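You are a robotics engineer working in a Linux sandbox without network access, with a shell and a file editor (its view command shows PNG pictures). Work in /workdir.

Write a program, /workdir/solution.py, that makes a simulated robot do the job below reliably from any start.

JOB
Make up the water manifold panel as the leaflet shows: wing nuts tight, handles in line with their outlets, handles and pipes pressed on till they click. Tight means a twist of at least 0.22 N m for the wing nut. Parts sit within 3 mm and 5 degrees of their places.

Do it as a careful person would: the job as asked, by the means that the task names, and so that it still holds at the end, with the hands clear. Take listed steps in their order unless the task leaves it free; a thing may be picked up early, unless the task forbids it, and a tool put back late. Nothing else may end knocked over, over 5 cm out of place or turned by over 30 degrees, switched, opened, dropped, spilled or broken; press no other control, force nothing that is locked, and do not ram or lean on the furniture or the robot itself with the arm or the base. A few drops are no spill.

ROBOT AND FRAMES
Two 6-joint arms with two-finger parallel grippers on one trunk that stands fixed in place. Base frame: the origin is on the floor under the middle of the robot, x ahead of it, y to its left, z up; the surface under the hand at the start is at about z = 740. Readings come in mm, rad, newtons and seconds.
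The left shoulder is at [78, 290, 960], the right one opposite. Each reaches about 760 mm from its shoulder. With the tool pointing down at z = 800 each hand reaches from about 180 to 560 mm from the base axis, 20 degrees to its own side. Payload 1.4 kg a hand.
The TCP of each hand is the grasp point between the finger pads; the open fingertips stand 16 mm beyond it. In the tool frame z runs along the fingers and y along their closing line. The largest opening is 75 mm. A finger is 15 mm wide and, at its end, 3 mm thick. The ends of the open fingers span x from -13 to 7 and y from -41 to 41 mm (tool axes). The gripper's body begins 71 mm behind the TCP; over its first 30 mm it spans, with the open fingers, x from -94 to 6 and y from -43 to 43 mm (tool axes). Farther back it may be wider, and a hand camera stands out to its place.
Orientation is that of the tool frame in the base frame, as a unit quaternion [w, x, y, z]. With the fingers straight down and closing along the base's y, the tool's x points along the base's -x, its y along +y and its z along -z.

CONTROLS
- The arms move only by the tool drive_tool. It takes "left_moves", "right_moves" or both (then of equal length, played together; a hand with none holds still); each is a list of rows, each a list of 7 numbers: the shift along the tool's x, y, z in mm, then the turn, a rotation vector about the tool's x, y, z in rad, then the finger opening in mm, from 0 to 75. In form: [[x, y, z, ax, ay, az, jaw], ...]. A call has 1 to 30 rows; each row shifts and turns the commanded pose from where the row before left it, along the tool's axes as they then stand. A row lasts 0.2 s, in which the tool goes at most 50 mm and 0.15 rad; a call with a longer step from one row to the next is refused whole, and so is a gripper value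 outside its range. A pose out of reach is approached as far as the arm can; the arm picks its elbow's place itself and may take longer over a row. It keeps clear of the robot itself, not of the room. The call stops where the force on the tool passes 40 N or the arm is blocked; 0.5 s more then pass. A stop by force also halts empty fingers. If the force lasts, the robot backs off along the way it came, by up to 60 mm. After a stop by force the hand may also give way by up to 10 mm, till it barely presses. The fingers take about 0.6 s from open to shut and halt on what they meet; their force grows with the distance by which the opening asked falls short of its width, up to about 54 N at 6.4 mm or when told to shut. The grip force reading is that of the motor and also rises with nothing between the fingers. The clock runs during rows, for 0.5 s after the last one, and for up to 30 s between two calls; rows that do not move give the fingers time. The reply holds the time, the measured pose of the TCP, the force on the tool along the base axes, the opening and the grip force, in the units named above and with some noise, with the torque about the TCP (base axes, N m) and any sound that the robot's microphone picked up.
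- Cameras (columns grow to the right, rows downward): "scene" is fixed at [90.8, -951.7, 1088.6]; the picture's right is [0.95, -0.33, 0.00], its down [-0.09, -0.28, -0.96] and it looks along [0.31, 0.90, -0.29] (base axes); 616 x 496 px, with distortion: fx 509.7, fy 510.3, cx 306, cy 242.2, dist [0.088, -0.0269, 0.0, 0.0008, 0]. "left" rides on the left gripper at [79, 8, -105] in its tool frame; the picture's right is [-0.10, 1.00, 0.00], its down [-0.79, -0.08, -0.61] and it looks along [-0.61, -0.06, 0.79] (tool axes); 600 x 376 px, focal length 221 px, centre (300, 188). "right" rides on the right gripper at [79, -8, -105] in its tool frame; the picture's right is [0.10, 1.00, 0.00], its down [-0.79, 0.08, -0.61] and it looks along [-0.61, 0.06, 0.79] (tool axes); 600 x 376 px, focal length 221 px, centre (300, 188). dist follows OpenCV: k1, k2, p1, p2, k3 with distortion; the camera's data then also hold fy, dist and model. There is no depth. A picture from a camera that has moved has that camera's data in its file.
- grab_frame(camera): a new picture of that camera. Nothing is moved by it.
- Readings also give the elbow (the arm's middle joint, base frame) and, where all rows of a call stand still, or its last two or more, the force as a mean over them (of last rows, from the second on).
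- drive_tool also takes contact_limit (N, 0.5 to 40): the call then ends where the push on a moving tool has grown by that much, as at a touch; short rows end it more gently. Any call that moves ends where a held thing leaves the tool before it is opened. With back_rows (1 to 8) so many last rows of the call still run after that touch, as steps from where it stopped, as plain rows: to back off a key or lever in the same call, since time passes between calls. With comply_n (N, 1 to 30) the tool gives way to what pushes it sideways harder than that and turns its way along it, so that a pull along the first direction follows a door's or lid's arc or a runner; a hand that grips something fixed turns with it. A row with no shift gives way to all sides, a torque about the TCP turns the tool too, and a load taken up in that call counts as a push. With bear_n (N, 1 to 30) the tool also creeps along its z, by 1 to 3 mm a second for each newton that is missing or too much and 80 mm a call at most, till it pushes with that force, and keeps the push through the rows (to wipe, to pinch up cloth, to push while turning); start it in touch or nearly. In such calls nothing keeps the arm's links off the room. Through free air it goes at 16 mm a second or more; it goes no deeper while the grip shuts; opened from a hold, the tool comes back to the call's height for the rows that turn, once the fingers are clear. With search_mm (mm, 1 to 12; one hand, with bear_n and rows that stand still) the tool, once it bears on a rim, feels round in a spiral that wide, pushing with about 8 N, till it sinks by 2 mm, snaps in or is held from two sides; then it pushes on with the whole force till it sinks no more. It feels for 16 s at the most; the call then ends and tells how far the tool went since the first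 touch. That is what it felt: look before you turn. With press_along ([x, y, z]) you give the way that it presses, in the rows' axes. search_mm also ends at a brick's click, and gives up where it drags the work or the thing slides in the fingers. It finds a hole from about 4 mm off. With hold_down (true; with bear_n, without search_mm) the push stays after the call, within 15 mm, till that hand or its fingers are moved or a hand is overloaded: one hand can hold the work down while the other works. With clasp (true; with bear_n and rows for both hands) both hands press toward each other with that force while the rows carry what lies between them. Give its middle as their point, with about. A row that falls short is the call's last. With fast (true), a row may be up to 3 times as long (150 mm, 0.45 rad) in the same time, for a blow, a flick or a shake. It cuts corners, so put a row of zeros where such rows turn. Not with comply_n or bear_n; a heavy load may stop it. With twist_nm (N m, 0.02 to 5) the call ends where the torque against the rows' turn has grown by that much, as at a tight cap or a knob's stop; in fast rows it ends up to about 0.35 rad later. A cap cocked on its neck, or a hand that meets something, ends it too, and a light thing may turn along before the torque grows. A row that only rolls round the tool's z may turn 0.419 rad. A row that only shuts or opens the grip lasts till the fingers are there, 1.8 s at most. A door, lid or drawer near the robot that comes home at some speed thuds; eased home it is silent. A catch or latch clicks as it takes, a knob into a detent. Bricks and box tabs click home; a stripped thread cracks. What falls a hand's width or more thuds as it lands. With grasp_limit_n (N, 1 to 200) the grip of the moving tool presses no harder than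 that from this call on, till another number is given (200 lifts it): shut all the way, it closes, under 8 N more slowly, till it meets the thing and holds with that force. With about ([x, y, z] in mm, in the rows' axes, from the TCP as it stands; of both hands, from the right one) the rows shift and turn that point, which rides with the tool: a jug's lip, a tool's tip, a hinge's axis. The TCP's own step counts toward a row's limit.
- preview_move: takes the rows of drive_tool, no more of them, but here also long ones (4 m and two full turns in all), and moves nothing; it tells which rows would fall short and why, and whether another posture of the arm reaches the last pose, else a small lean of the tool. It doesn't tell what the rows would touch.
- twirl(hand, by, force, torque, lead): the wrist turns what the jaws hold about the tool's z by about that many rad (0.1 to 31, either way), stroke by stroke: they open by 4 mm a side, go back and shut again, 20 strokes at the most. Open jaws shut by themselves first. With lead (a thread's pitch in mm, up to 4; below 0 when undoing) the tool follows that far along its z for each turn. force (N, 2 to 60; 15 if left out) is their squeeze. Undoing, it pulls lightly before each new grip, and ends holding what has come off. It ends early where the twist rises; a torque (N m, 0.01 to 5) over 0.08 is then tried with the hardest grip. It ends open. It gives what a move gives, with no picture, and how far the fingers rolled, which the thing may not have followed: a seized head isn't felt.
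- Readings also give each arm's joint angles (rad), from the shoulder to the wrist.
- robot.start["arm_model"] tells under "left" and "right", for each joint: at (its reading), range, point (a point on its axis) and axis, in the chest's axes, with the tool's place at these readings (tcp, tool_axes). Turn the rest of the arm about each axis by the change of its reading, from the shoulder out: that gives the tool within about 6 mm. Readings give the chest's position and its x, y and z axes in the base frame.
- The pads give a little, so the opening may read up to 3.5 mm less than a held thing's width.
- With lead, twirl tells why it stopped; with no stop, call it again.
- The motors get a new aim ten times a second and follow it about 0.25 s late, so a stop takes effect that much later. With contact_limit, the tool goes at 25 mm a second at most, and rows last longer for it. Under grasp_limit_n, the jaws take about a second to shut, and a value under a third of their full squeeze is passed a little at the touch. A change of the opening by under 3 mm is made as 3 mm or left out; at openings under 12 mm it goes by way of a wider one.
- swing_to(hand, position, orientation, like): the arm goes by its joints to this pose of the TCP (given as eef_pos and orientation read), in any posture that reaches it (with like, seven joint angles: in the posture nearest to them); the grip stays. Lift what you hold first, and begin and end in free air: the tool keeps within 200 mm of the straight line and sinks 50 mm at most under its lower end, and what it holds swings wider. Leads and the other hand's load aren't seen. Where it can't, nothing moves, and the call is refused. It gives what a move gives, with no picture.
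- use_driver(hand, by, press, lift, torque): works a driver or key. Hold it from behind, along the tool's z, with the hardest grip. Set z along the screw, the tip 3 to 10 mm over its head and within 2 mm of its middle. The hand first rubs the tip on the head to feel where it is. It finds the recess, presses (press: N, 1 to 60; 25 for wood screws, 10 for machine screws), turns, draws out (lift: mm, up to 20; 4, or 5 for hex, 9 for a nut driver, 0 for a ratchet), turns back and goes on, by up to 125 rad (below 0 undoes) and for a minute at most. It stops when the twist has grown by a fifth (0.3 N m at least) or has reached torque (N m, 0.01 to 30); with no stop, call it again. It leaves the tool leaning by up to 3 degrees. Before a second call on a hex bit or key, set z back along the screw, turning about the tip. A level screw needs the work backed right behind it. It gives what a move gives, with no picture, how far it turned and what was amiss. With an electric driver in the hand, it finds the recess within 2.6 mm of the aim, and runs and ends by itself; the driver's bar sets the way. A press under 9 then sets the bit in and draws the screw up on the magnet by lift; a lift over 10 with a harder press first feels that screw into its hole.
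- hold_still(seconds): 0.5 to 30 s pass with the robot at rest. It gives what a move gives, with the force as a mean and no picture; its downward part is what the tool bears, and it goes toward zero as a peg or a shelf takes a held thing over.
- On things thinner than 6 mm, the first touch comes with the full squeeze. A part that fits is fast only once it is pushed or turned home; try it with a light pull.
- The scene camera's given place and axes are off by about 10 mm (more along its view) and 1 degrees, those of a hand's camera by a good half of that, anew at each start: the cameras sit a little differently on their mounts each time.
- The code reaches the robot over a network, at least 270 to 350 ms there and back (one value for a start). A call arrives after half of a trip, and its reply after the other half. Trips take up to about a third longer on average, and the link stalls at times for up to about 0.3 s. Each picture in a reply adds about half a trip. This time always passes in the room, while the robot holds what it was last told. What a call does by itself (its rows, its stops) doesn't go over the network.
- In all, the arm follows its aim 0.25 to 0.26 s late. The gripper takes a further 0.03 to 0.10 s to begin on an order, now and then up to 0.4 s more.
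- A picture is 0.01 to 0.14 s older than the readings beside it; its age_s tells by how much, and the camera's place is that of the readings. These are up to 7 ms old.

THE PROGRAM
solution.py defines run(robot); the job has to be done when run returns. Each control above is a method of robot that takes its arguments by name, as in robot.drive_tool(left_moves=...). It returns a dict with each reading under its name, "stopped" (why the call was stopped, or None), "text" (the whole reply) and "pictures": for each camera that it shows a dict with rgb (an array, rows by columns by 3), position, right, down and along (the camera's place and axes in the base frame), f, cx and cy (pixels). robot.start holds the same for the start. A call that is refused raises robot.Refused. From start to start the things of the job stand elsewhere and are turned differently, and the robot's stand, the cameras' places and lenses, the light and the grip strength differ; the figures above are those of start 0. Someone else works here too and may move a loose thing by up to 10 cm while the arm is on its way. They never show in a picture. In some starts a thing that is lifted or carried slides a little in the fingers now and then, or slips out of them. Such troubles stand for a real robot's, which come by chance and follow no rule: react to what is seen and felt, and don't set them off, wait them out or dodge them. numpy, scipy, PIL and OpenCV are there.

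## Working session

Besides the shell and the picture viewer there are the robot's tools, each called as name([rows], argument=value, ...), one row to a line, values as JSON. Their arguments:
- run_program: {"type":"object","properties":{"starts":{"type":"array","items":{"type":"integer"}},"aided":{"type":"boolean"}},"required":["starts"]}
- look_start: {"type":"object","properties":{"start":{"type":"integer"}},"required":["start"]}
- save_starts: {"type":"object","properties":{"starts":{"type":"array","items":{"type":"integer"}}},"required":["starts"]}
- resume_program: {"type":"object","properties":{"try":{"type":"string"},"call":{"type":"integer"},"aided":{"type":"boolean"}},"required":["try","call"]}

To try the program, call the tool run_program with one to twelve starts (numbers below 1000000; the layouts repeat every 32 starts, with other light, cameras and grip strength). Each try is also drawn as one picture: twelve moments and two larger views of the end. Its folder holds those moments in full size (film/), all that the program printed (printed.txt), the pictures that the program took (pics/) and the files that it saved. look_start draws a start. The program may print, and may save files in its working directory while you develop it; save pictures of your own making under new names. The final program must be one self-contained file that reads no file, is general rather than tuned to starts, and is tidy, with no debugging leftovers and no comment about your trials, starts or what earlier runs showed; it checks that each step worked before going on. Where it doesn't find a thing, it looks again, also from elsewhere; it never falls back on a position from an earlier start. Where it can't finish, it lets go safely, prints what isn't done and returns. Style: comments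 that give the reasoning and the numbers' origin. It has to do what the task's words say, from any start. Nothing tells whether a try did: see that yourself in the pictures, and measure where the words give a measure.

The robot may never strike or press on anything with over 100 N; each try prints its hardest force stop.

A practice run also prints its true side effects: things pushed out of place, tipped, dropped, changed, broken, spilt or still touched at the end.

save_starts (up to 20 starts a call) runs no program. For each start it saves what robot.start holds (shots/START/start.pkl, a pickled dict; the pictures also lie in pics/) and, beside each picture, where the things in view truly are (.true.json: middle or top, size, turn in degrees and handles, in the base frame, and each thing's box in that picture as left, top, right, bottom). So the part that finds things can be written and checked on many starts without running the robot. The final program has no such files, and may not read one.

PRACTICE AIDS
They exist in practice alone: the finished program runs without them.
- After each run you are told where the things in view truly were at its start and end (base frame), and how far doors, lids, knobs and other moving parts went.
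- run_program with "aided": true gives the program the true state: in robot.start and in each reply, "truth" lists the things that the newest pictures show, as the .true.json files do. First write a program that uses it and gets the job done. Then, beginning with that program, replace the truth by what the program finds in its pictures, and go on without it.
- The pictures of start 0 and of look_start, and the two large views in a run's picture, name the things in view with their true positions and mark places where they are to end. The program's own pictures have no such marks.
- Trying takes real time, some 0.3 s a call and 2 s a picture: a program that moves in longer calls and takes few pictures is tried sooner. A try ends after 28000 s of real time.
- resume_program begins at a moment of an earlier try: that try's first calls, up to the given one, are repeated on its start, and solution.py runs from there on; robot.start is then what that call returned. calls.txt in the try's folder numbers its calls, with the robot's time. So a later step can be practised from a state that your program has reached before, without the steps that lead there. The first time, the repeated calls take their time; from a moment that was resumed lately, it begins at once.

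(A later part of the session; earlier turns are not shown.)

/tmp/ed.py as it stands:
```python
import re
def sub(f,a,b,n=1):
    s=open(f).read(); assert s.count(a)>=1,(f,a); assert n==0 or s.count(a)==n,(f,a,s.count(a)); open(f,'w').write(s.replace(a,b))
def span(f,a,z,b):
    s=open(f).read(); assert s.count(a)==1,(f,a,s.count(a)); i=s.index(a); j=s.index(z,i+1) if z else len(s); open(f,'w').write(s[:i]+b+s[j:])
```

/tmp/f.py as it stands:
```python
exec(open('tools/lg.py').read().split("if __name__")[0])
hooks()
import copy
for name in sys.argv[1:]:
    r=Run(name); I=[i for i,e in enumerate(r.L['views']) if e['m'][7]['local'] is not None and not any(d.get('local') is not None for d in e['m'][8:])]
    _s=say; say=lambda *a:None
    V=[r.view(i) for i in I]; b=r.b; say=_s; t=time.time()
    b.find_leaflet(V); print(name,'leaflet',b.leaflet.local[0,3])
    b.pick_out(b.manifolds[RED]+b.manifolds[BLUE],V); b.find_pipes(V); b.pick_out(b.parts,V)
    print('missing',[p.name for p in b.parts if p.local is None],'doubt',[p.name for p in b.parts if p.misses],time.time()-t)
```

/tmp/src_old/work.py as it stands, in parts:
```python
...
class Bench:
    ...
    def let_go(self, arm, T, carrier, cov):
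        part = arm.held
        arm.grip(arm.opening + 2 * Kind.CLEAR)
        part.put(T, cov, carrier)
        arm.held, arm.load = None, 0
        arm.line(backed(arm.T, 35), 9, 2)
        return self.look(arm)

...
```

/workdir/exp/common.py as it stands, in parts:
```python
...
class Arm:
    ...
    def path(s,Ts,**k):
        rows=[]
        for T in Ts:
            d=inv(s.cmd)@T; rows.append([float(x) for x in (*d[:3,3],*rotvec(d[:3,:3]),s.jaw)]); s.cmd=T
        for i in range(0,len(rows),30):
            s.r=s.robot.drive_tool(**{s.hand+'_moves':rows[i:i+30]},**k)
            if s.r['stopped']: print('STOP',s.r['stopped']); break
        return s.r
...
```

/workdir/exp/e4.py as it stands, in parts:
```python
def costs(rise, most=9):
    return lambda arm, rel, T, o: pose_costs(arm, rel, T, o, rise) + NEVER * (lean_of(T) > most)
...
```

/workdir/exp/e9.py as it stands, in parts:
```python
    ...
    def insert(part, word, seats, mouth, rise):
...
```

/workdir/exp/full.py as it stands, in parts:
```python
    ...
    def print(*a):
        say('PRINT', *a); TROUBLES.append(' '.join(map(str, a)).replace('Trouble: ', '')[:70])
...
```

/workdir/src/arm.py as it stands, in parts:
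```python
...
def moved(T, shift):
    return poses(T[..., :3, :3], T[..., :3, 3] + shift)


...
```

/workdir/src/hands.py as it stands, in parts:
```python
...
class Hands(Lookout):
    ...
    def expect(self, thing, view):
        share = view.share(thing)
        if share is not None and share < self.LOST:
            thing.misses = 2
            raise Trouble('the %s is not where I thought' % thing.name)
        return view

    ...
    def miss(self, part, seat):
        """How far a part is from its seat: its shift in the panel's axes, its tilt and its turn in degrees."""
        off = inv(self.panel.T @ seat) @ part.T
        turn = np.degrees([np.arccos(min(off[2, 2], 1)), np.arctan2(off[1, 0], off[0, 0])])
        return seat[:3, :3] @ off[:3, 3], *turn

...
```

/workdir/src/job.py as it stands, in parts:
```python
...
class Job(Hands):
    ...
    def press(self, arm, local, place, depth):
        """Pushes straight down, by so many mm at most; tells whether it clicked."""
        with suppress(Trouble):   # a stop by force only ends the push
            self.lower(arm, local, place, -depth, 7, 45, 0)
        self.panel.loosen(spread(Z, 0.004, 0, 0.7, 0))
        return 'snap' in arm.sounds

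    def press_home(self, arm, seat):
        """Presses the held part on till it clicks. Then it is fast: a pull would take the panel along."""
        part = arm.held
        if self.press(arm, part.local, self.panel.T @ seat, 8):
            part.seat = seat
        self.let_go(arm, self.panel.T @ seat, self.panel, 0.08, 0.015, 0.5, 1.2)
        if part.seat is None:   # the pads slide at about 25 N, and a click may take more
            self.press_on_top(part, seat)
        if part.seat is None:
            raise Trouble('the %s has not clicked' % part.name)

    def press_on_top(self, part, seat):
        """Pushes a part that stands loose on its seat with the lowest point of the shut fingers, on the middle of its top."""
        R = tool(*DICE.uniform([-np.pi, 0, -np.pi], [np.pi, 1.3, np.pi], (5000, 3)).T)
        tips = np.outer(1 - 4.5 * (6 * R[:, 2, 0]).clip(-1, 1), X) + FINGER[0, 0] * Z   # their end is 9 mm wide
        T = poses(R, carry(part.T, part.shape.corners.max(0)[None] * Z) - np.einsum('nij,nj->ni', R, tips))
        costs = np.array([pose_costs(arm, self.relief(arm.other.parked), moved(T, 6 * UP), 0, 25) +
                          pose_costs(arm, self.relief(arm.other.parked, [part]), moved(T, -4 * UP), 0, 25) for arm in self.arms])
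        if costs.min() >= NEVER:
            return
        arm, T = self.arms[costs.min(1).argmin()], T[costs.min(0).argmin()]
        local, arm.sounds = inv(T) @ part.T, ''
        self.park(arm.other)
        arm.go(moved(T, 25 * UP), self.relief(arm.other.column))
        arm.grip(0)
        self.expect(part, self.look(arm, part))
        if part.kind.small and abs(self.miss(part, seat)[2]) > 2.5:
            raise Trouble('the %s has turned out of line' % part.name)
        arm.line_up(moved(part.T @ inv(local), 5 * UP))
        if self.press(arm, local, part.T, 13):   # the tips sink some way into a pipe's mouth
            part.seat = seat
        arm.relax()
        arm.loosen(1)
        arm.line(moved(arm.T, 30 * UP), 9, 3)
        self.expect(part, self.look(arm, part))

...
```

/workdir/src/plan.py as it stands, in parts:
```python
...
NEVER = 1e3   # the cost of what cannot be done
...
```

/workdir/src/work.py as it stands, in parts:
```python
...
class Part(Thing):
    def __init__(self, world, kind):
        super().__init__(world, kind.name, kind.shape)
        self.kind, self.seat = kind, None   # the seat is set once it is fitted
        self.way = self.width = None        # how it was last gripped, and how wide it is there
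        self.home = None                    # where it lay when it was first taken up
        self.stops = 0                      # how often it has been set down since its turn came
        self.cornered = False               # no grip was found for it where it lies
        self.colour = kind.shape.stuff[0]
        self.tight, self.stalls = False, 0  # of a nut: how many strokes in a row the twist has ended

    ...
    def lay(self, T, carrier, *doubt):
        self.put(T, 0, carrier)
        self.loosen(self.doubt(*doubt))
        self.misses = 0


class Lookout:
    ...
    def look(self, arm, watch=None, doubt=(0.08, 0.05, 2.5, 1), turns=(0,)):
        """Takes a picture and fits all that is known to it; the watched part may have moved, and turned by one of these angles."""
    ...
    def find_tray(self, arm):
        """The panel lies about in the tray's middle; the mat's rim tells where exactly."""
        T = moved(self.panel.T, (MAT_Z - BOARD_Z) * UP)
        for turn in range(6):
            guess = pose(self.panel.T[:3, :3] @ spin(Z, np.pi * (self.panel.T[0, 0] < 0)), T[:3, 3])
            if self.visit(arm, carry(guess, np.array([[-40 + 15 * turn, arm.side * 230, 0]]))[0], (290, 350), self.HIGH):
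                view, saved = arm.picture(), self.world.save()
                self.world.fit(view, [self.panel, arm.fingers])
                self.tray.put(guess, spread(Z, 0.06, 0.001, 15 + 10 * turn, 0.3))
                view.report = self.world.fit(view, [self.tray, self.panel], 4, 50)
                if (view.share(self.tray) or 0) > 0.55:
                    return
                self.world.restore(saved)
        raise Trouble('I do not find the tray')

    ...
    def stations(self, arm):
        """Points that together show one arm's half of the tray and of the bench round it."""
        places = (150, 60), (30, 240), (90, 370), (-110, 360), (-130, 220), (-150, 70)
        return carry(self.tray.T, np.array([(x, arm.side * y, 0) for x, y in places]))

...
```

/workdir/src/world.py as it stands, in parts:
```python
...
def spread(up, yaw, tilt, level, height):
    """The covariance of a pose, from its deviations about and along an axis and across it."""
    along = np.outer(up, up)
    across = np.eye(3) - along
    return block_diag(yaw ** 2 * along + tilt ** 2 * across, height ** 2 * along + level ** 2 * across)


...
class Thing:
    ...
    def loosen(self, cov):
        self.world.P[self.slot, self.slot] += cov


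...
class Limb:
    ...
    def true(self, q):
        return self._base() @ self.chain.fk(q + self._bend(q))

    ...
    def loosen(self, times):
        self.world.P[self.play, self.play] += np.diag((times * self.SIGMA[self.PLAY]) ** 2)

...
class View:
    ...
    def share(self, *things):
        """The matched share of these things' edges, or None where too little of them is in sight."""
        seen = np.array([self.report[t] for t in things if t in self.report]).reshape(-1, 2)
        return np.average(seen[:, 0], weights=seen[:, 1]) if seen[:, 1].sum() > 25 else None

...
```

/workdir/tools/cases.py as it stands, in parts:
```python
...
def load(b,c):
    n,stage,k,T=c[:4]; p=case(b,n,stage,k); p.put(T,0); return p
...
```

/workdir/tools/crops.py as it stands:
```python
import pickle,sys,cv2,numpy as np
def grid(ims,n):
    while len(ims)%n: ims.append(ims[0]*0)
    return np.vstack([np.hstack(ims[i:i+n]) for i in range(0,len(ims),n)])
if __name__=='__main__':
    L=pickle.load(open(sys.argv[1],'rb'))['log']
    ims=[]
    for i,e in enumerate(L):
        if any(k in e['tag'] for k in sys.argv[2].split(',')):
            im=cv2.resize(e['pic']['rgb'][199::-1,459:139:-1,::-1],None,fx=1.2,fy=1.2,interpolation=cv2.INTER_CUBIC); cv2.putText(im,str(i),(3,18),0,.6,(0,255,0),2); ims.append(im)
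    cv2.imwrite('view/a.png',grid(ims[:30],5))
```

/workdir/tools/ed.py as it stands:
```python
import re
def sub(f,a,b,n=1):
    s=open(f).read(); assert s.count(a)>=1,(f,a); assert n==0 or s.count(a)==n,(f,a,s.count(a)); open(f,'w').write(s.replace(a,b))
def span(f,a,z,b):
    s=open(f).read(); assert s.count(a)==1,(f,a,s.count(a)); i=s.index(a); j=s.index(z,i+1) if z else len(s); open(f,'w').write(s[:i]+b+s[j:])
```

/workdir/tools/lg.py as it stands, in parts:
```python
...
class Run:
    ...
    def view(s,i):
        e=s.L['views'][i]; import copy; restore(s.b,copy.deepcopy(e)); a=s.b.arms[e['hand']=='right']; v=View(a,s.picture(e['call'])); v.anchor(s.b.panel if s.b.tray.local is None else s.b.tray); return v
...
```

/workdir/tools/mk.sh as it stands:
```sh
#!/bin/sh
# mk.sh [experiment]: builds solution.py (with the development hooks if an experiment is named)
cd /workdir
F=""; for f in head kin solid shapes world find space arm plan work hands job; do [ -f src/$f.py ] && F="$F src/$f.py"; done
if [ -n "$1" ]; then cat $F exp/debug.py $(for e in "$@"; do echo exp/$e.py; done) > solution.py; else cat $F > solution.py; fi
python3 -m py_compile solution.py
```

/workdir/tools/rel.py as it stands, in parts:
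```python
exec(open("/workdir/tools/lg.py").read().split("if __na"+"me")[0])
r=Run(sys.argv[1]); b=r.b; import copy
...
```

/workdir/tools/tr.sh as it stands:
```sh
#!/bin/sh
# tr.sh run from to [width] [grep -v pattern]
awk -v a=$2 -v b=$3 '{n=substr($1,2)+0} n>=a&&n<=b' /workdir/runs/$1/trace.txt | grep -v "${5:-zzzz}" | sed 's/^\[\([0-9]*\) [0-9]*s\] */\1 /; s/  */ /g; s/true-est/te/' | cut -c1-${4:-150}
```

```bash
cd /workdir; cat > /tmp/t.py <<'E'
import json,glob,numpy as np
np.set_printoptions(suppress=True,linewidth=200,precision=1)
for n in range(32):
    out={}
    for f in sorted(glob.glob(f'shots/{n}/pics/*.true.json')):
        for t in json.load(open(f))['things']: out[(t['name'],tuple(t['centre']))]=t
    T=list(out.values())
    if not T: continue
    P=[t for t in T if 'panel' in t['name']][0]
    red=np.array(sorted(t['centre'] for t in T if t['name'].startswith('red pipe')))[:,:2]; blue=np.array(sorted(t['centre'] for t in T if t['name'].startswith('blue pipe'))).reshape(-1,3)[:,:2]
    d=red[-1]-red[0]; a=np.arctan2(d[1],d[0]); R=np.array([[np.cos(a),-np.sin(a)],[np.sin(a),np.cos(a)]])
    print(n,P['yaw'],'%.1f'%np.degrees(a),'red',((red-P['centre'][:2])@R).ravel(),'blue',((blue-P['centre'][:2])@R).ravel(),'span',np.linalg.norm(blue[:,None]-red,axis=2).min(1) if len(blue) else '')
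E
python3 /tmp/t.py
```

```text
0 -90.0 0.0 red [   6. -345.   66. -345.  126. -345.] blue [124. 345.] span [690.]
1 -89.0 0.5 red [   7.1 -345.1   67.1 -344.6  127.1 -345.1] blue [123.9 345. ] span [690.1]
2 -91.0 -0.5 red [   3.9 -345.    63.9 -345.5  123.9 -345. ] blue [126.1 345.1] span [690.]
3 -90.0 0.0 red [   5. -345.   65. -345.  125. -345.] blue [126. 345.] span [690.]
4 -89.0 1.0 red [   6.2 -345.2   66.3 -345.2  126.3 -345.2] blue [124.8 345. ] span [690.1]
5 96.0 1.4 red [ -15.4 -335.7   44.6 -336.2  104.6 -335.7] blue [102.9 354.5] span [690.3]
6 -88.0 2.4 red [   4.6 -345.5   64.7 -346.   124.7 -345.5] blue [126.4 344. ] span [689.5]
7 -88.0 1.9 red [   5.5 -344.4   65.6 -344.4  125.6 -344.4] blue [124.6 345. ] span [689.4]
8 -89.0 1.0 red [   5.2 -345.1   65.3 -345.1  125.3 -345.1] blue [124.8 345. ] span [690.1]
9 -88.0 1.9 red [   4.5 -344.3   64.6 -344.3  124.6 -344.3] blue [124.6 345. ] span [689.4]
10 -91.0 -0.5 red [   3.9 -345.    63.9 -345.5  123.9 -345. ] blue [126.1 345.1] span [690.]
11 -90.0 -0.5 red [   6.9 -345.    66.9 -345.5  126.9 -345. ] blue [123.1 345. ] span [690.]
12 -87.0 2.4 red [   5.7 -344.5   65.7 -344.   125.8 -344.5] blue [124.5 346.1] span [690.7]
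13 -90.0 0.0 red [   6. -345.   66. -345.  126. -345.] blue [124. 345.] span [690.]
15 -92.0 1.4 red [ -37.5 -339.2   22.5 -338.7   82.5 -339.2] blue [ 80.8 351.1] span [690.3]
16 -90.0 -0.5 red [   5.9 -345.    65.9 -345.5  125.9 -345. ] blue [124.1 345. ] span [690.]
17 -88.0 2.4 red [   3.7 -344.5   63.7 -345.   123.8 -344.5] blue [125.5 345.1] span [689.5]
18 -90.0 0.0 red [   5. -345.   65. -345.  125. -345.] blue [125. 345.] span [690.]
19 -93.0 0.0 red [  52. -355.  112. -355.  172. -355.] blue [172. 335.] span [690.]
20 -89.0 0.5 red [   6.1 -345.1   66.1 -345.6  126.1 -345.1] blue [124.9 345. ] span [690.]
21 -90.0 0.0 red [   5. -345.   65. -345.  125. -345.] blue [125. 345.] span [690.]
22 -88.0 1.9 red [   4.5 -345.3   64.5 -345.3  124.6 -345.3] blue [125.6 345. ] span [690.4]
23 -90.0 0.5 red [   4.1 -345.    64.1 -345.5  124.1 -345. ] blue [124.9 345. ] span [690.]
24 -90.0 0.0 red [   5. -345.   65. -345.  125. -345.] blue [125. 345.] span [690.]
25 -91.0 -0.5 red [   3.9 -345.    63.9 -344.5  123.9 -345. ] blue [125.1 345.1] span [690.]
26 -89.0 1.0 red [   4.2 -345.1   64.3 -345.1  124.3 -345.1] blue [124.8 345. ] span [690.1]
27 -90.0 0.0 red [   5. -345.   65. -345.  125. -345.] blue [125. 345.] span [690.]
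28 -90.0 0.0 red [   5. -345.   65. -345.  125. -345.] blue [125. 345.] span [690.]
29 -89.0 0.5 red [   6.1 -345.1   66.1 -344.6  126.1 -345.1] blue [124.9 345. ] span [690.]
30 -89.0 1.0 red [   5.2 -345.1   65.3 -345.1  125.3 -345.1] blue [124.8 345. ] span [690.1]
31 -89.0 1.0 red [   4.2 -345.1   64.3 -345.1  124.3 -345.1] blue [125.7 344. ] span [689.1]
```

```bash
cd /workdir; cat > tools/trayoff.py <<'E'
import pickle,glob,sys,numpy as np
np.set_printoptions(suppress=True,linewidth=200,precision=1)
TR={5:(20.4,-9.3),15:(43,-6),19:(-47,10)}
for d in sorted(glob.glob('runs/'+sys.argv[1])):
    L=pickle.load(open(d+'/log.pkl','rb')); V=L['views']; n=int(d.split('start')[1])%32
    out=[]
    for i in (4,5,7,10,14,18,22,30,60,120):
        if i<len(V):
            m=V[i]['m']; P,T=m[6].get('local'),m[7].get('local')
            if T is not None: A=np.linalg.inv(T)@P; out.append('%d:%s'%(i,(A[:2,3]-TR.get(n,(0,0))).round(1)))
    print(d[5:],*out)
E
python3 tools/trayoff.py '02[5-8]_*'; python3 tools/lg.py 028_start5 "[4,5,6,8]" "z=1.3,crop=None,n=2"
```

```text
025_start15 18:[1.1 0.2] 22:[1.2 0.1] 30:[1.1 0.1] 60:[ 1.  -0.1] 120:[1.7 0.8]
025_start16 4:[1.  0.1] 5:[ 0.8 -0.1] 7:[0.6 0. ] 10:[ 0.5 -0. ] 14:[ 0.5 -0. ] 18:[0.3 0. ] 22:[0.2 0.2] 30:[0.2 0.2] 60:[-0.   0.2] 120:[-0.7  1.5]
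025_start28 4:[0.5 0.5] 5:[0.5 0.6] 7:[0.2 1. ] 10:[0.2 0.9] 14:[0.2 0.9] 18:[0.1 0.5] 22:[-0.   0.4] 30:[-0.1  0.4] 60:[-0.3  0.1] 120:[-1.1  0.7]
025_start5 4:[2.3 1.4] 5:[2.3 1.4] 7:[2.  1.5] 10:[2.  1.5] 14:[1.7 1.3] 18:[1.6 1.4] 22:[1.4 1.2] 30:[1.2 1.2] 60:[1.  0.7]
026_start0 4:[-0.2 -0.7] 5:[-0.2 -0.3] 7:[-0.2  0.1] 10:[-0.2  0.2] 14:[-0.2  0.2] 18:[-0.2  0.2] 22:[-0.3  0.1] 30:[-0.3 -0. ] 60:[-0.3 -0.1] 120:[-0. -0.]
026_start13 5:[-1.   0.5] 7:[-0.8  0.5] 10:[-0.6  0.5] 14:[-0.6  0.5] 18:[-0.4  0.3] 22:[-0.3  0.2] 30:[-0.3  0.1] 60:[-0.2 -0. ] 120:[0.2 0. ]
026_start24 5:[-0.5 -5.9] 7:[-0.4 -0.5] 10:[-0.2  0.1] 14:[-0.3  0.1] 18:[-0.2  0.2] 22:[-0.2  0. ] 30:[-0.2 -0. ] 60:[-0.2 -0.3] 120:[-0.2 -0.3]
026_start28 5:[-0.2 -4.9] 7:[-0.1 -4.1] 10:[-0.1 -3.1] 14:[-0.1 -3.1] 18:[-0.2 -2.6] 22:[-0.1 -2.3] 30:[ 0.  -1.5] 60:[ 0.  -0.6] 120:[ 0.7 -0.3]
027_start15 4:[ 1.2 -3.3] 5:[ 1.1 -2.3] 7:[ 1. -2.] 10:[ 1.2 -1.6] 14:[ 1.2 -1.6] 18:[ 1.2 -1.2] 22:[ 1.1 -0.9] 30:[ 1.  -0.8] 60:[ 0.8 -0.6] 120:[1.7 1.2]
027_start16 4:[ 0.2 -2. ] 5:[ 0.3 -1.4] 7:[ 0.2 -0.8] 10:[ 0.1 -0.7] 14:[ 0.1 -0.7] 18:[ 0.1 -0.5] 22:[-0.  -0.5] 30:[ 0.  -0.3] 60:[-0.1 -0.1] 120:[-0.5  0.7]
027_start24 5:[-0.3  0.2] 7:[-0.2  0. ] 10:[-0.2  0.3] 14:[-0.2  0.3] 18:[-0.2  0.2] 22:[-0.1  0.1] 30:[-0.  0.] 60:[-0.2 -0.1] 120:[-0.7  0.5]
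027_start5 4:[0.6 0.2] 5:[0.6 0.4] 7:[0.4 0.5] 10:[0.6 0.4] 14:[0.7 0.3] 18:[0.7 0.2] 22:[0.8 0.1] 30:[0.7 0.2] 60:[0.6 0.3] 120:[0.5 1. ]
028_start24 4:[ 0.  -0.2] 5:[ 0.  -0.3] 7:[-0.  -0.1] 10:[-0.   0.1] 14:[-0.   0.1] 18:[-0.   0.1] 22:[-0.  -0.1] 30:[-0.  -0.1] 60:[-0.3 -0.3] 120:[-0.3 -0.3]
028_start5 4:[0.7 7.6] 5:[0.5 7.5] 7:[0.5 7.1] 10:[0.6 7.2] 14:[0.6 7.2] 18:[0.8 7.1] 22:[0.8 7.1] 30:[0.7 5.5] 60:[0.6 4.6] 120:[0.9 4.7]
028_start6 4:[0.7 0. ] 5:[0.5 0. ] 7:[ 0.3 -0.1] 10:[ 0.2 -0.1] 14:[ 0.2 -0.2] 18:[ 0.1 -0.1] 22:[ 0.1 -0.2] 30:[ 0.1 -0.2] 60:[ 0.  -0.2] 120:[0.1 0.5]
028_start8 5:[ 0.2 -0.3] 7:[-0.   0.3] 10:[0.2 0.2] 14:[0.2 0.2] 18:[0.1 0.2] 22:[0.1 0.2] 30:[-0.   0.3] 60:[-0.1 -0. ] 120:[-0.1  1. ]
```

View /workdir/view/a.png

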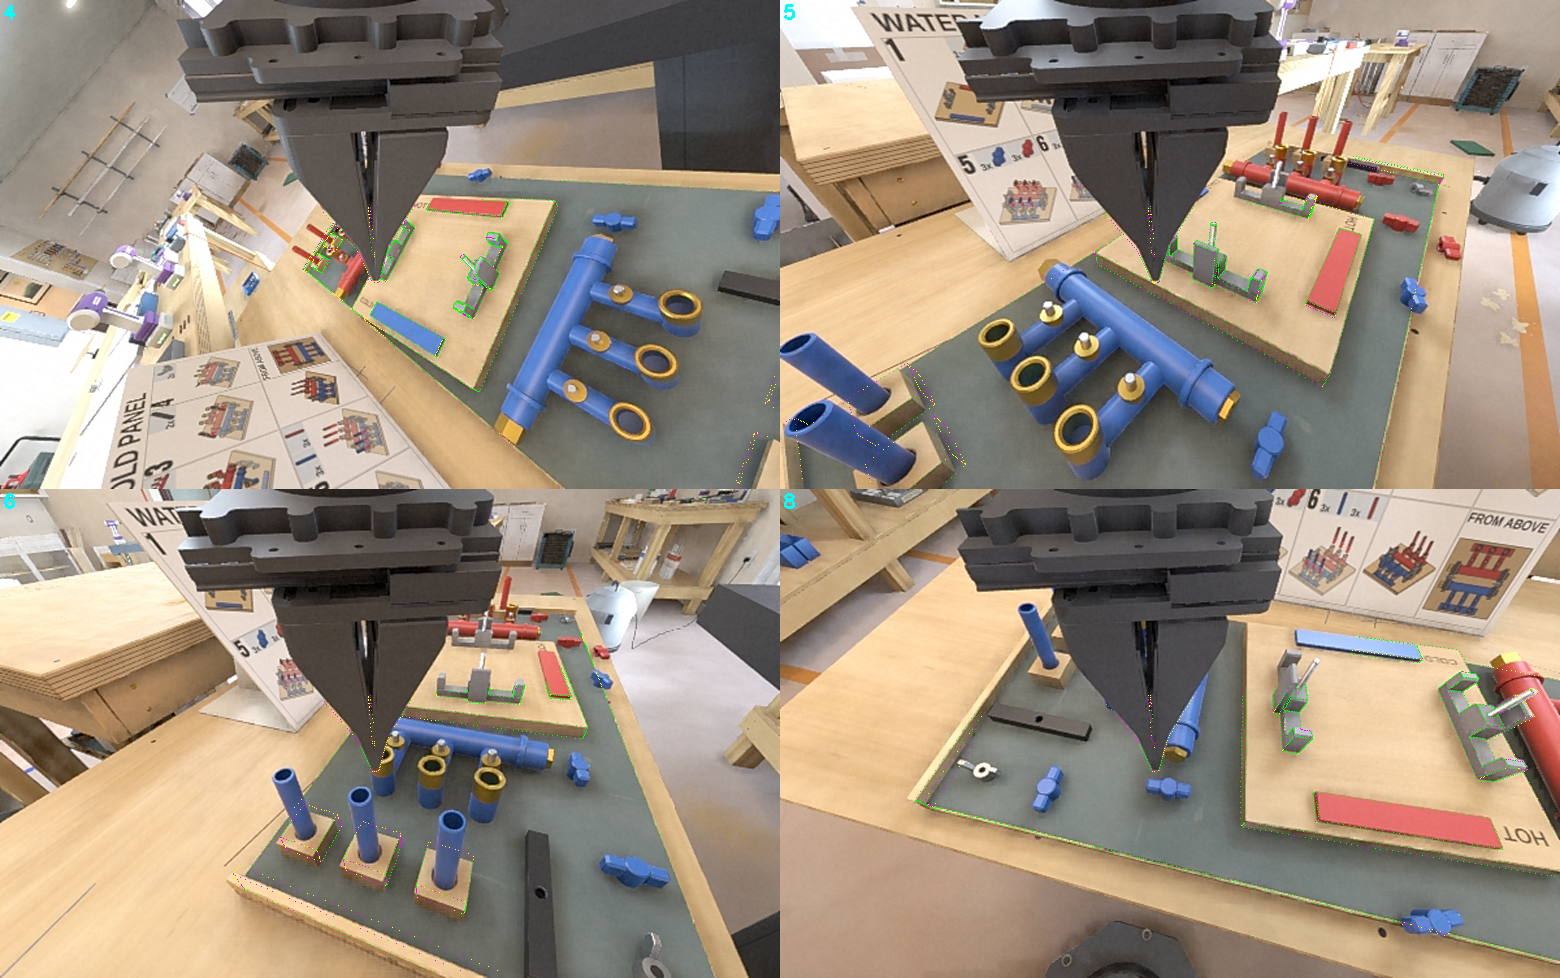

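```bash
cd /workdir; cp -r src bak/ctx15; cat > /tmp/t.py <<'E'
import pickle,glob,sys,numpy as np
np.set_printoptions(suppress=True,linewidth=200,precision=1)
for d in sorted(glob.glob('runs/02[6-8]_*')):
    L=pickle.load(open(d+'/log.pkl','rb')); V=L['views']; out=[]
    for k in range(10,16):
        last=None
        for v in V:
            m=v['m'][k]
            if m.get('carrier')==('ref',7) and m.get('local') is not None and abs(m['local'][1,3])>330: last=m['local'][:2,3]
        if last is not None: out.append(last)
    print(d[5:],np.array(out).ravel())
E
python3 /tmp/t.py
```

```text
026_start0 [   4.9 -346.1   65.1 -346.   124.9 -345.9    4.8  345.5   65.1  345.8  125.4  346. ]
026_start13 [   5.4 -346.7   63.7 -345.1  124.3 -345.2    4.7  345.4   65.3  346.2  125.9  346.6]
026_start24 [   4.9 -346.    64.2 -345.   124.8 -345.8    4.8  346.    66.1  346.9  126.5  346.9]
026_start28 [   5.  -346.    64.6 -345.6  126.5 -347.     5.3  345.9   65.3  345.9  125.3  346. ]
027_start15 [   5.1 -345.5   64.4 -344.9  127.4 -347.2    4.9  345.1   65.   346.7  128.   346. ]
027_start16 [   4.6 -346.    64.8 -346.5  124.5 -346.     5.9  343.8   65.4  346.   125.2  345.9]
027_start24 [   4.9 -345.8   64.9 -345.8  125.  -345.9    4.7  345.3   65.2  345.8  125.6  346. ]
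027_start5 [   4.9 -346.2   64.9 -345.9  126.1 -346.4    5.2  347.3   65.5  346.5  125.9  346.1]
028_start24 [   5.5 -346.9   65.3 -346.3  125.2 -345.9    3.9  344.5   65.6  345.9  126.2  346.7]
028_start5 [   5.3 -345.5   64.9 -345.3  126.3 -346.5    5.7  349.7   65.9  347.6  125.4  346.4]
028_start6 [   4.8 -346.2   64.8 -346.4  125.1 -346.5    4.6  345.6   64.9  345.6  125.2  346.1]
028_start8 [   3.9 -345.1   63.9 -345.2  125.2 -346.2    5.   345.6   65.3  345.9  125.3  346. ]
```

```bash
cd /workdir; cat > /tmp/e.py <<'E'
import sys; sys.path.insert(0,'/workdir/tools')
from ed import *
sub('src/work.py',"""                if (view.share(self.tray) or 0) > 0.55:
                    return
""","""                if (view.share(self.tray) or 0) > 0.55:   # from afar, a rim's two edges pass for each other
                    return self.tray.loosen(spread(Z, 0.005, 0, 8, 0))
""")
sub('src/work.py','''        """Points that together show one arm's half of the tray and of the bench round it."""
        places = (150, 60), (30, 240), (90, 370), (-110, 360), (-130, 220), (-150, 70)
''','''        """Points that together show one arm's half of the tray and of the bench round it; first the blocks, which fix the tray."""
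        places = (90, 370), (-110, 360), (-130, 220), (-150, 70), (30, 240), (150, 60)
''')
sub('src/work.py',"""        self.stops = 0                      # how often it has been set down since its turn came
""","""        self.stops = self.presses = 0       # how often it has been set down since its turn came, and pressed on
""")
sub('src/job.py',"""        part = arm.held
        if self.press(arm, part.local, self.panel.T @ seat, 8):
            part.seat = seat
        self.let_go(arm, self.panel.T @ seat, self.panel, 0.08, 0.015, 0.5, 1.2)
        if part.seat is None:   # the pads slide at about 25 N, and a click may take more
            self.press_on_top(part, seat)
""","""        part = arm.held
        part.presses += 1
        if self.press(arm, part.local, self.panel.T @ seat, 8):
            part.seat = seat
        self.let_go(arm, self.panel.T @ seat, self.panel, 0.08, 0.015, 0.5, 1.2)
        # The pads slide at about 25 N, and a click may take more. A handle is gripped anew first, as a bare push may turn it.
        if part.seat is None and (part.presses > 1 or not part.kind.small):
            self.press_on_top(part, seat)
""")
E
python3 /tmp/e.py; grep -n -A14 "POKE" runs/028_start5/trace.txt | grep -v "  at " | sed -n 1,5p; for r in 24 5 6 8; do grep "POKE\|HOME\|turned out" runs/028_start$r/trace.txt | grep -B1 "handle" | cut -c1-130; done
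```

```text
334:[434 1291s] POKE right lean 8 x up 0.05
335-[435 1296s]  press [-2.8 -0.8  2.8 -0.   0.3 -0.1] push 0 F [6.01, -0.03, 5.25] 
337-[436 1301s]  press [-2.5 -0.5  1.2 -0.   0.4 -0. ] push 7 F [0.98, -0.24, 11.0] 
339-[437 1306s]  press [-3.4  0.7  1.   0.4  0.8  0. ] push 14 F [-5.88, -1.18, 17.18] 
341-[438 1311s]  press [-5.   0.9  0.3  0.6  1.  -0. ] push 21 F [-0.44, -1.12, 23.44] 
[483 1264s] POKE right lean 15 x up 0.18
[497 1327s] HOME red handle [-0.  -0.   0.9] t1.8 y0.1 true-est [-0.4 -0.3 -0.9] yaw 0 tilt 0
[538 1418s] POKE right lean 15 x up 0.10
[549 1464s] HOME red handle [-0.2 -1.3  1.4] t1.7 y-2.1 true-est [ 0.6  0.5 -1.3] yaw -3 tilt 0
[586 1557s] PRINT Trouble: the red handle has turned out of line
[626 1660s] PRINT Trouble: the blue handle has turned out of line
[663 1733s] PRINT Trouble: the blue handle has turned out of line
[688 1777s] POKE right lean 9 x up -0.16
[697 1806s] HOME blue handle [0.2 0.1 0.4] t0.1 y2.4 true-est [ 0.4  0.3 -0.4] yaw 1 tilt 0
[716 1843s] POKE right lean 29 x up -0.48
[726 1885s] HOME red handle [ 0.  -0.   0.3] t0.3 y2.6 true-est [ 0.5 -0.5 -0.2] yaw 1 tilt 0
[746 1934s] POKE right lean 0 x up -0.01
[757 1983s] HOME blue handle [0.1 0.1 0.1] t0.2 y1.2 true-est [ 0.5 -0.7 -0. ] yaw 2 tilt 0
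[777 2029s] POKE right lean 9 x up -0.16
[787 2069s] HOME blue handle [-0.  -0.3 -0. ] t0.1 y0.0 true?
[434 1291s] POKE right lean 8 x up 0.05
[443 1331s] HOME blue handle [-0.3  0.2  1.6] t0.0 y0.1 true-est [ 0.  -0.  -1.6] yaw 1 tilt 0
[474 1395s] POKE right lean 9 x up 0.01
[482 1426s] HOME blue handle [-0.1  0.3  1.6] t0.1 y0.1 true-est [ 0.5 -0.4 -1.5] yaw 1 tilt 0
[531 1526s] POKE right lean 14 x up 0.16
[539 1554s] HOME blue handle [0.3 0.2 1.9] t0.3 y-0.5 true?
[572 1633s] POKE right lean 2 x up 0.02
[580 1664s] HOME red handle [ 0.5 -0.4  1. ] t0.2 y-0.1 true-est [-0.3  0.  -1. ] yaw -1 tilt 0
[612 1746s] PRINT Trouble: the red handle has turned out of line
[681 1894s] PRINT Trouble: the red handle has turned out of line
[710 1968s] PRINT Trouble: the red handle has turned out of line
[742 2060s] POKE right lean 1 x up 0.00
[751 2097s] HOME red handle [-0.  -0.3  0.1] t0.1 y2.7 true-est [-0.3 -0.5 -0. ] yaw -2 tilt 0
[771 2147s] POKE right lean 1 x up 0.02
[779 2184s] HOME red handle [-0.3 -0.6 -0. ] t1.3 y-0.8 true-est [ 0.1 -0.   0.1] yaw -1 tilt 0
[467 1473s] POKE right lean 3 x up 0.04
[475 1499s] HOME red handle [0.2 0.6 0.9] t0.3 y1.8 true-est [ 0.4  0.4 -0.9] yaw 2 tilt 0
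[524 1614s] PRINT Trouble: the red handle has turned out of line
[677 1890s] PRINT Trouble: the blue handle has turned out of line
[719 1984s] POKE right lean 2 x up 0.03
[728 2018s] HOME blue handle [-0.4 -0.1  1.6] t3.2 y-1.0 true?
[777 2135s] PRINT Trouble: the blue handle has turned out of line
[807 2217s] PRINT Trouble: the red handle has turned out of line
[887 2389s] POKE right lean 3 x up -0.02
[896 2418s] HOME red handle [-0.4  0.2  1.9] t2.4 y1.1 true-est [-0.3  0.5 -1.9] yaw 0 tilt 0
[924 2478s] POKE right lean 2 x up -0.01
[932 2506s] HOME blue handle [0.1 0.3 1.3] t0.4 y1.9 true-est [-0.3 -0.6 -1.3] yaw 2 tilt 0
[965 2590s] PRINT Trouble: the blue handle has turned out of line
[1001 2664s] PRINT Trouble: the red handle has turned out of line
[1037 2749s] POKE right lean 0 x up 0.00
[1046 2780s] HOME blue handle [-0.3  0.4 -0.1] t0.4 y1.3 true-est [ 0.2 -1.7  0.2] yaw 1 tilt 0
[1077 2841s] POKE right lean 3 x up 0.02
[1087 2878s] HOME red handle [-0.  -0.1  0.9] t1.4 y-0.8 true-est [-0.8 -0.1 -0.9] yaw -1 tilt 0
[367 1105s] PRINT Trouble: the red handle has turned out of line
[460 1332s] POKE right lean 27 x up 0.21
[468 1370s] HOME red handle [-0.1 -0.1  1.7] t0.1 y-2.2 true-est [ 0.2  0.2 -1.7] yaw 12 tilt 0
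[546 1560s] POKE right lean 30 x up 0.31
[553 1593s] HOME red handle [-0.4 -0.6  2.4] t2.0 y0.7 true-est [ 0.3  0.4 -2.4] yaw 5 tilt 0
[588 1671s] POKE right lean 7 x up 0.03
[596 1707s] HOME blue handle [0.5 0.1 1.8] t0.9 y-3.6 true-est [-0.6  0.3 -1.8] yaw -4 tilt 0
[634 1792s] POKE right lean 5 x up 0.03
[643 1820s] HOME blue handle [0.1 0.1 1.7] t2.1 y-1.5 true?
[678 1911s] POKE right lean 2 x up -0.00
[686 1938s] HOME blue handle [-0.1 -0.1  0.5] t0.6 y1.0 true-est [-0.5  0.4 -0.5] yaw 0 tilt 0
[727 2034s] POKE right lean 21 x up 0.22
[737 2073s] HOME red handle [-0.   0.1  2.2] t1.2 y-0.8 true-est [ 0.4  1.1 -2.1] yaw -1 tilt 0
```

```bash
cd /workdir; for r in 023_start0 025_start15 027_start15 027_start24; do echo == $r; grep -B12 "has not clicked" runs/$r/trace.txt | grep -v " look\| settle" | sed 's/  */ /g' | cut -c1-120 | tail -7; done; grep -h "ROUTE.*handle\|not clicked\|MARK" runs/027_start15/trace.txt runs/027_start24/trace.txt | cut -c1-140 | tail -50 | grep -B2 -A4 clicked
```

```text
== 023_start0
[622 2649s] press [ -1.8 -5.4 -10.4] t4.8 y-2.1 F [-9.08, 15.93, 31.08] lead [ 2.4 3.4 -33.5] 
[623 2654s] 4 {} [509.9, -72.3, 820.1] F [-12.36, 18.19, 33.92] M [2.82, -0.67, 0.24] o 39.1 stopped in row 3 (left hand
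[624 2658s] 2 {} [509.9, -72.3, 820.5] F [-8.14, 8.3, 14.13] M [2.44, -0.51, 0.04] o 39.1 ['stops so far: 1, the hardest
[624 2658s] press [ 0.5 -5.2 -0.6] t5.5 y-2.3 F [-8.14, 8.3, 14.13] lead [0. 0. 0.] 
[625 2662s] 2 {} [510.3, -72.4, 820.3] F [-6.76, 6.42, 12.4] M [1.62, 0.02, 0.06] o 46.0 ['stops so far: 1, the hardest 
[626 2670s] 10 {} [511.2, -46.0, 827.9] F [6.59, -8.7, 0.67] M [-0.03, 0.1, 0.17] o 46.0 ['stops so far: 1, the hardest 
[627 2673s] PRINT Trouble: the red handle has not clicked
== 025_start15
[1473 5148s] press [-0.8 -3.9 6.3] t0.8 y-0.7 F [-9.41, -2.13, 13.49] lead [ 0.5 2.5 -7.6] 
[1474 5154s] press [-0.4 -4.2 4.9] t1.1 y-0.8 F [-13.56, -2.21, 19.29] lead [ 0.2 2.7 -11.2] 
[1475 5160s] press [-0.3 -4.3 3.5] t1.0 y-0.7 F [-15.48, -3.27, 26.79] lead [ 0. 2.8 -14.8] 
[1476 5166s] press [-1.3 -4.9 -1.4] t1.2 y-0.8 F [-13.13, -1.65, 30.75] lead [ 1. 3.2 -14.9] 
[1477 5171s] press [-1.6 -4.9 -3. ] t1.2 y-0.7 F [-13.95, -2.39, 32.63] lead [ 1.2 3.2 -16.3] 
[1478 5178s] press [-1.7 -4.7 -3.2] t1.1 y-0.6 F [-10.62, -1.61, 34.94] lead [ 1.3 3. -17.8] 
[1482 5207s] PRINT Trouble: the red handle has not clicked
== 027_start15
[1470 5523s] press [ 0.9 -1.6 1.8] t0.4 y-0.2 push 21 F [-3.26, 2.4, 22.17] 
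[1471 5535s] press [ 1.3 -1.8 1.6] t0.5 y-0.2 push 21 F [-1.57, -0.34, 22.56] 
[1472 5548s] press [ 0.9 -2.1 -4.1] t0.4 y-0.2 push 28 F [1.48, -3.4, 24.73] 
[1473 5559s] press [ 2. -1.4 -6.1] t0.7 y-0.0 push 28 F [-2.23, -0.51, 29.84] 
[1474 5570s] press [ 2.2 -1.9 -7. ] t0.8 y-0.2 push 28 F [-2.07, -1.58, 29.76] 
[1475 5582s] press [ 3. -3.2 -8.7] t1.1 y-0.3 push 33 F [-0.77, -1.73, 32.32] 
[1479 5606s] PRINT Trouble: the blue pipe has not clicked
== 027_start24
[1081 2916s] press [0.7 2.2 2. ] t0.8 y-0.1 push 14 F [-3.63, 0.85, 14.84] 
[1082 2923s] press [0.4 3.1 1.5] t0.9 y0.0 push 21 F [3.19, 0.86, 22.64] 
[1083 2930s] press [-0.7 3.1 0.9] t0.9 y-0.0 push 28 F [-1.21, 0.45, 27.59] 
[1084 2937s] press [-2.5 3.4 -2.3] t1.3 y0.1 push 35 F [1.12, 0.43, 31.19] 
[1085 2944s] press [-3.2 2.9 -4.2] t1.4 y0.1 push 35 F [3.73, 1.05, 33.48] 
[1086 2951s] press [-3.3 2.7 -4.7] t1.4 y0.1 push 35 F [5.08, 1.03, 35.14] 
[1090 2964s] PRINT Trouble: the blue handle has not clicked
[1367 4922s] MARK 17
[1435 5335s] MARK 18
[1479 5606s] PRINT Trouble: the blue pipe has not clicked
[1515 5797s] MARK 19
[83 158s] MARK 01
[123 250s] MARK 02
[153 344s] MARK 03
--
[1031 2701s] MARK 09
[1031 2702s] ROUTE blue handle [442. 161. 763.] tilt 3 cost 5.9 right w 16.0 d 12 lean [17. 10.] goal 0 [ 462. -258.  811.] 1s
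[1090 2964s] PRINT Trouble: the blue handle has not clicked
[1090 2965s] ROUTE blue handle [373. -74. 762.] tilt 0 cost 0.8 right w 16.0 d 7 lean [0. 0.] goal 0 [ 466. -208.  811.] 1s
[1122 3077s] MARK 10
[1122 3078s] ROUTE blue handle [423. -14. 762.] tilt 1 cost 1.3 right w 16.0 d 10 lean [11. 10.] goal 0 [ 467. -157.  811.] 1s
[1158 3191s] MARK 11
```

```bash
cd /workdir; sh tools/tr.sh 027_start24 1070 1092 130 "settle"; sh tools/tr.sh 027_start24 1158 1200 130 "settle"
```

```text
1070 down [ 0.2 -0.5 10.7] t0.1 y0.1 push 6 F [-8.7, -1.4, 3.5] 
1072 down [-2.1 0.2 15.5] t0.4 y0.0 push 0 F [10.8, 1.2, -0.1] 
1073 look 223 r pan 0.83 clabar 0.42 bluhan 0.53 [-1.9 -0.6 14.6] t0.4 y0.0 true?
1075 down [0.1 1.1 8.5] t0.2 y-0.1 push 0 F [6.3, 1.1, 0.5] 
1076 down [0.6 1.1 7.9] t0.3 y-0.1 push 0 F [0.2, 0.5, 1.0] 
1077 down [0.5 1. 5.4] t0.2 y-0.1 push 3 F [-11.6, 0.0, -0.2] 
1078 look 224 r pan 0.81 clabar 0.36 bluhan 0.60 [0.6 2.4 6.7] t0.3 y0.1 true?
1079 press [-0. 1.9 3.1] t0.5 y-0.1 push 0 F [-6.48, 0.38, 3.3] 
1080 press [0.5 2.7 2.5] t0.6 y-0.1 push 7 F [5.77, 0.8, 11.27] 
1081 press [0.7 2.2 2. ] t0.8 y-0.1 push 14 F [-3.63, 0.85, 14.84] 
1082 press [0.4 3.1 1.5] t0.9 y0.0 push 21 F [3.19, 0.86, 22.64] 
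1083 press [-0.7 3.1 0.9] t0.9 y-0.0 push 28 F [-1.21, 0.45, 27.59] 
1084 press [-2.5 3.4 -2.3] t1.3 y0.1 push 35 F [1.12, 0.43, 31.19] 
1085 press [-3.2 2.9 -4.2] t1.4 y0.1 push 35 F [3.73, 1.05, 33.48] 
1086 press [-3.3 2.7 -4.7] t1.4 y0.1 push 35 F [5.08, 1.03, 35.14] 
1090 look 225 r pan 0.83 bluhan 0.81 true?
1090 PRINT Trouble: the blue handle has not clicked
1090 STEP fit_handle blue handle
1090 ROUTE blue handle [373. -74. 762.] tilt 0 cost 0.8 right w 16.0 d 7 lean [0. 0.] goal 0 [ 466. -208. 811.] 1s
1158 look 242 r pan 0.86 bluhan 0.69 te [ 0.4 1.4 -0.5] yaw 0 tilt 0
1158 MARK 11
1158 STEP fit_handle red handle
1161 look 243 r pan 0.84 clabar 0.27 
1161 search red handle [ 711. -217. 747.] -> [ 699. -238. 756.] tilt 139 0.22
1161 search red handle [ 637. -159. 836.] -> [ 627. -141. 785.] tilt 87 0.12
1164 look 244 r pan 0.74 
1164 search red handle [ 711. -217. 747.] -> [ 691. -227. 767.] tilt 36 0.16
1164 search red handle [ 637. -159. 836.] -> [ 637. -158. 838.] tilt 70 0.23
1167 look 245 r pan 0.80 redhan 0.34 
1167 search red handle [ 711. -218. 747.] -> [ 683. -230. 773.] tilt 136 0.21
1167 search red handle [ 637. -159. 836.] -> [ 637. -178. 839.] tilt 49 0.20
1167 search red handle [ 415. -210. 836.] -> [ 418. -205. 844.] tilt 83 0.28
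1167 search red handle [ 438. -139. 785.] -> [ 440. -138. 837.] tilt 105 0.20
1170 look 246 r pan 0.81 redhan 0.36 
1170 search red handle [ 711. -218. 747.] -> [ 691. -227. 766.] tilt 140 0.18
1170 search red handle [ 637. -159. 836.] -> [ 630. -141. 787.] tilt 121 0.31
1170 search red handle [ 415. -210. 836.] -> [ 414. -208. 847.] tilt 88 0.30
1170 search red handle [ 438. -139. 785.] -> [ 440. -137. 836.] tilt 104 0.21
1173 look 247 r pan 0.90 
1173 search red handle [ 695. -217. 761.] -> [ 697. -201. 766.] tilt 157 0.18
1173 search red handle [ 415. -211. 836.] -> [ 415. -207. 850.] tilt 94 0.31
1176 look 248 r pan 0.93 
1176 search red handle [ 679. -213. 761.] -> [ 658. -197. 782.] tilt 180 0.11
1176 search red handle [ 633. -271. 836.] -> [ 625. -241. 789.] tilt 150 0.27
1176 search red handle [ 415. -211. 836.] -> [ 415. -207. 848.] tilt 88 0.32
1179 look 249 r pan 0.97 
1179 search red handle [ 679. -213. 761.] -> [ 673. -234. 753.] tilt 83 0.19
1179 search red handle [ 633. -271. 836.] -> [ 629. -288. 788.] tilt 63 0.38
1182 look 250 r pan 0.79 redhan 0.34 redhan 0.43 
1185 look 251 r pan 0.83 redhan 0.41 redhan 0.43 
1185 search red handle [ 629. -288. 788.] -> [ 620. -280. 832.] tilt 38 0.15
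1188 look 252 r pan 0.89 
1188 search red handle [ 662. -240. 761.] -> [ 650. -240. 788.] tilt 126 0.21
1188 search red handle [ 660. -176. 779.] -> [ 654. -170. 787.] tilt 93 0.21
1188 search red handle [667. -96. 761.] -> [662. -78. 778.] tilt 93 0.16
1188 search red handle [ 658. -124. 779.] -> [ 659. -152. 783.] tilt 93 0.20
1188 search red handle [670. -16. 761.] -> [668. -26. 762.] tilt 87 0.05
1191 look 253 r pan 0.83 
1191 search red handle [ 658. -244. 779.] -> [ 651. -235. 783.] tilt 95 0.23
1191 search red handle [ 660. -176. 779.] -> [ 655. -170. 785.] tilt 93 0.20
1191 search red handle [ 654. -132. 779.] -> [ 661. -140. 781.] tilt 93 0.19
1194 look 254 r pan 0.90 winnut 0.45 
1194 search red handle [ 654. -132. 779.] -> [ 658. -152. 785.] tilt 93 0.20
1194 search red handle [ 655. -204. 779.] -> [ 653. -229. 782.] tilt 87 0.32
1194 search red handle [ 637. -275. 836.] -> [ 636. -287. 834.] tilt 87 0.29
1199 look 255 l pan 0.76 blupip 0.44 blupip 0.33 
1199 search red handle [ 647. -237. 785.] -> [ 648. -241. 797.] tilt 112 0.15
1199 search red handle [ 637. -276. 836.] -> [ 638. -275. 842.] tilt 105 0.25
```

```bash
cd /workdir; cat > /tmp/e.py <<'E'
import sys; sys.path.insert(0,'/workdir/tools')
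from ed import *
sub('src/job.py',"""        if costs.min() >= NEVER:
            return
""","""        costs += 6 * R[:, 2, 0].clip(0) * part.kind.small   # on the fingers' sloping edge a handle rolls away
        if costs.min() >= NEVER:
            return
""")
sub('src/job.py',"""        self.expect(part, self.look(arm, part))
        if part.kind.small and abs(self.miss(part, seat)[2]) > 2.5:
""","""        part.lay(self.panel.T @ moved(seat, self.miss(part, seat)[0]), self.panel, 0.05, 0.01, 0.5, 0.8)
        view = self.expect(part, self.look(arm, part))
        if part.kind.small and (abs(self.miss(part, seat)[2]) > 2.5 or (view.share(part) or 0) < self.SURE):
""")
E
python3 /tmp/e.py; sh tools/mk.sh full; (OMP_NUM_THREADS=1 python3 tools/plantest.py 'range(0,16)' 9 > view/pt0.txt 2>&1 &) ; OMP_NUM_THREADS=1 timeout 570 python3 tools/plantest.py 'range(16,24)' 9
```

```text
16 [391. -97.] 56s H9l16>20 (aside) [r 3.2 w37 l10] [r 3.1 w37 l0] H14l3>3~
17 [ 449. -202.] 49s N16r10>10~ [r 3.1 w14 l0] N11r18>70 [r 3.1 w37 l0]
18 [ 440. -190.] 41s H13r39>40 (aside) N17r15>10~ [r 3.1 w37 l10] [r 3.2 w37 l0] H15l3>0~
19 [443. -30.] 35s N14r10>10~ [r 3.2 w37 l0] [l 3.2 w37 l10] H17r9>10~ H10r16>52~
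20 [492. -67.] 54s [r 3.2 w37 l10] N14l10>10~ [l 1.6 w37 l19] H16r1>3~
21 [440. -90.] 47s N18r24>20~ [l 3.2 w37 l10] [r 3.1 w14 l0] H17l2>3~ H10l27>59
22 [ 488. -103.] 46s [r 1.7 w37 l30] N17l10>10~ N10l29>42~ [r 3.2 w14 l0]
23 [548. -95.] 50s N10r19>69 [r 1.6 w14 l19] N10l19>69 [l 1.2 w37 l40] H15l3>3~ H9r27>42~
```

```bash
cd /workdir; OMP_NUM_THREADS=1 timeout 570 python3 tools/plantest.py 'range(24,32)' 9; cat view/pt0.txt
```

```text
24 [ 540. -190.] 50s N16r10>10~ [r 1.7 w37 l30] N10l29>42~ [r 3.2 w37 l10] H17r11>10~ H11r27>42~ P9l40>40~
25 [ 489. -111.] 42s N14r0>0~ [r 1.7 w37 l30] N16l0>0~ N10l29>42~ [r 3.2 w14 l0]
26 [447. -68.] 35s N17r1>0~ [l 3.2 w37 l10] N16l10>10~ [r 3.2 w14 l0] H10r8>25~
27 [490. -90.] 34s [r 3.2 w37 l0] [l 1.7 w37 l30] H11r30>19
28 [540. -90.] 39s [r 1.8 w14 l10] N10l19>69 [l 1.2 w37 l40] H16r27>10~
29 [484. -45.] 54s N15r0>0~ N10r20>52~ [r 3.2 w37 l10] [l 2.8 w37 l10] H21r0>0~ H16r30>45~ H22l49>32~ H9l27>42~
30 [ 495. -100.] 52s N10r19>52~ [r 3.2 w37 l0] [r 1.6 w37 l30] H19r10>10~ H11r27>42~ H17r6>3~
31 [ 446. -269.] 57s (aside) N12r29>59 [r 3.1 w37 l10] [r 3.2 w37 l0] H10r27>42~ H12l0>0~
0 [ 440. -133.] 62s H13l4>7 (aside) N10r19>69 [r 3.1 w37 l10] [r 2.9 w37 l10] H23r9>9~ H17r30>45~ H9l27>42~ H19l13>10~
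1 [ 499. -229.] 69s B11r44>40 N13r29>59 [r 3.1 w37 l10] [r 3.0 w37 l10] H16r3>3~ H9r27>42~ H19l14>3~
2 [ 379. -256.] 37s (aside) (aside) [r 3.2 w37 l10] N13r29>59 [r 3.2 w37 l0]
3 [ 393. -240.] 45s (aside) N17r17>10~ [r 3.2 w37 l0] N14l0>0~ [r 3.2 w14 l0] H23r2>0~
4 [ 484. -126.] 42s H10r40>19 (aside) [r 3.2 w37 l10] [r 1.6 w37 l19]
5 [ 509. -185.] 70s !!!fit_bar clamp bar [ 484. -560.  760.] [r 3.1 w14 l10] [r 3.2 w37 l10] H14r0>3~ P9r50>50 P12l30>30~
6 [ 391. -104.] 67s (aside) (aside) N18r31>59 [r 3.1 w37 l0] N16l8>10~ [r 3.2 w14 l0] H12r7>10~ H26r6>3~ H10r27>42~ H14l3>3~
7 [ 451. -210.] 77s (aside) N17r4>50 [r 3.1 w14 l0] N10r19>52~ [r 3.2 w37 l0] H14r3>3~ H15l10>10~ H15l12>10~
8 [547. -95.] 44s N11r28>59 [r 1.2 w37 l40] [r 1.5 w14 l19] H19r1>3~ H13r27>42~ H27r0>0~ H21r29>45~ H14r17>52~
9 [ 504. -108.] 36s [r 3.2 w37 l10] N14l10>10~ [r 1.6 w14 l30] H17r10>10~ H10r17>52~ H10r0>0~
10 [ 436. -122.] 57s N17r17>20~ [r 3.1 w37 l10] N15l10>10~ N9r29>59 [r 3.1 w37 l10] H24l29>20~
11 [ 489. -181.] 60s N15r15>10~ [r 2.9 w37 l10] [r 3.2 w37 l0] H20r3>3~ H9r27>42~ H14l1>3~
12 [ 509. -264.] 55s [r 3.0 w37 l10] [r 3.0 w37 l10] H16r9>10~ H9l26>42~ H9r4>32~
```

```bash
cd /workdir; sleep 60; tail -2 view/pt0.txt; df -h /workdir | tail -1; du -sh runs; pgrep -fa plantest; sh tools/mk.sh full; ls STOP 2>/dev/null
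```

```text
12 [ 509. -264.] 55s [r 3.0 w37 l10] [r 3.0 w37 l10] H16r9>10~ H9l26>42~ H9r4>32~
13 [ 538. -225.] 68s [r 3.1 w37 l10] N14l0>0~ [r 1.6 w37 l30] P10l50>50
/dev/vda        252G  3.8G   78G   5% /
2.2G	runs
```

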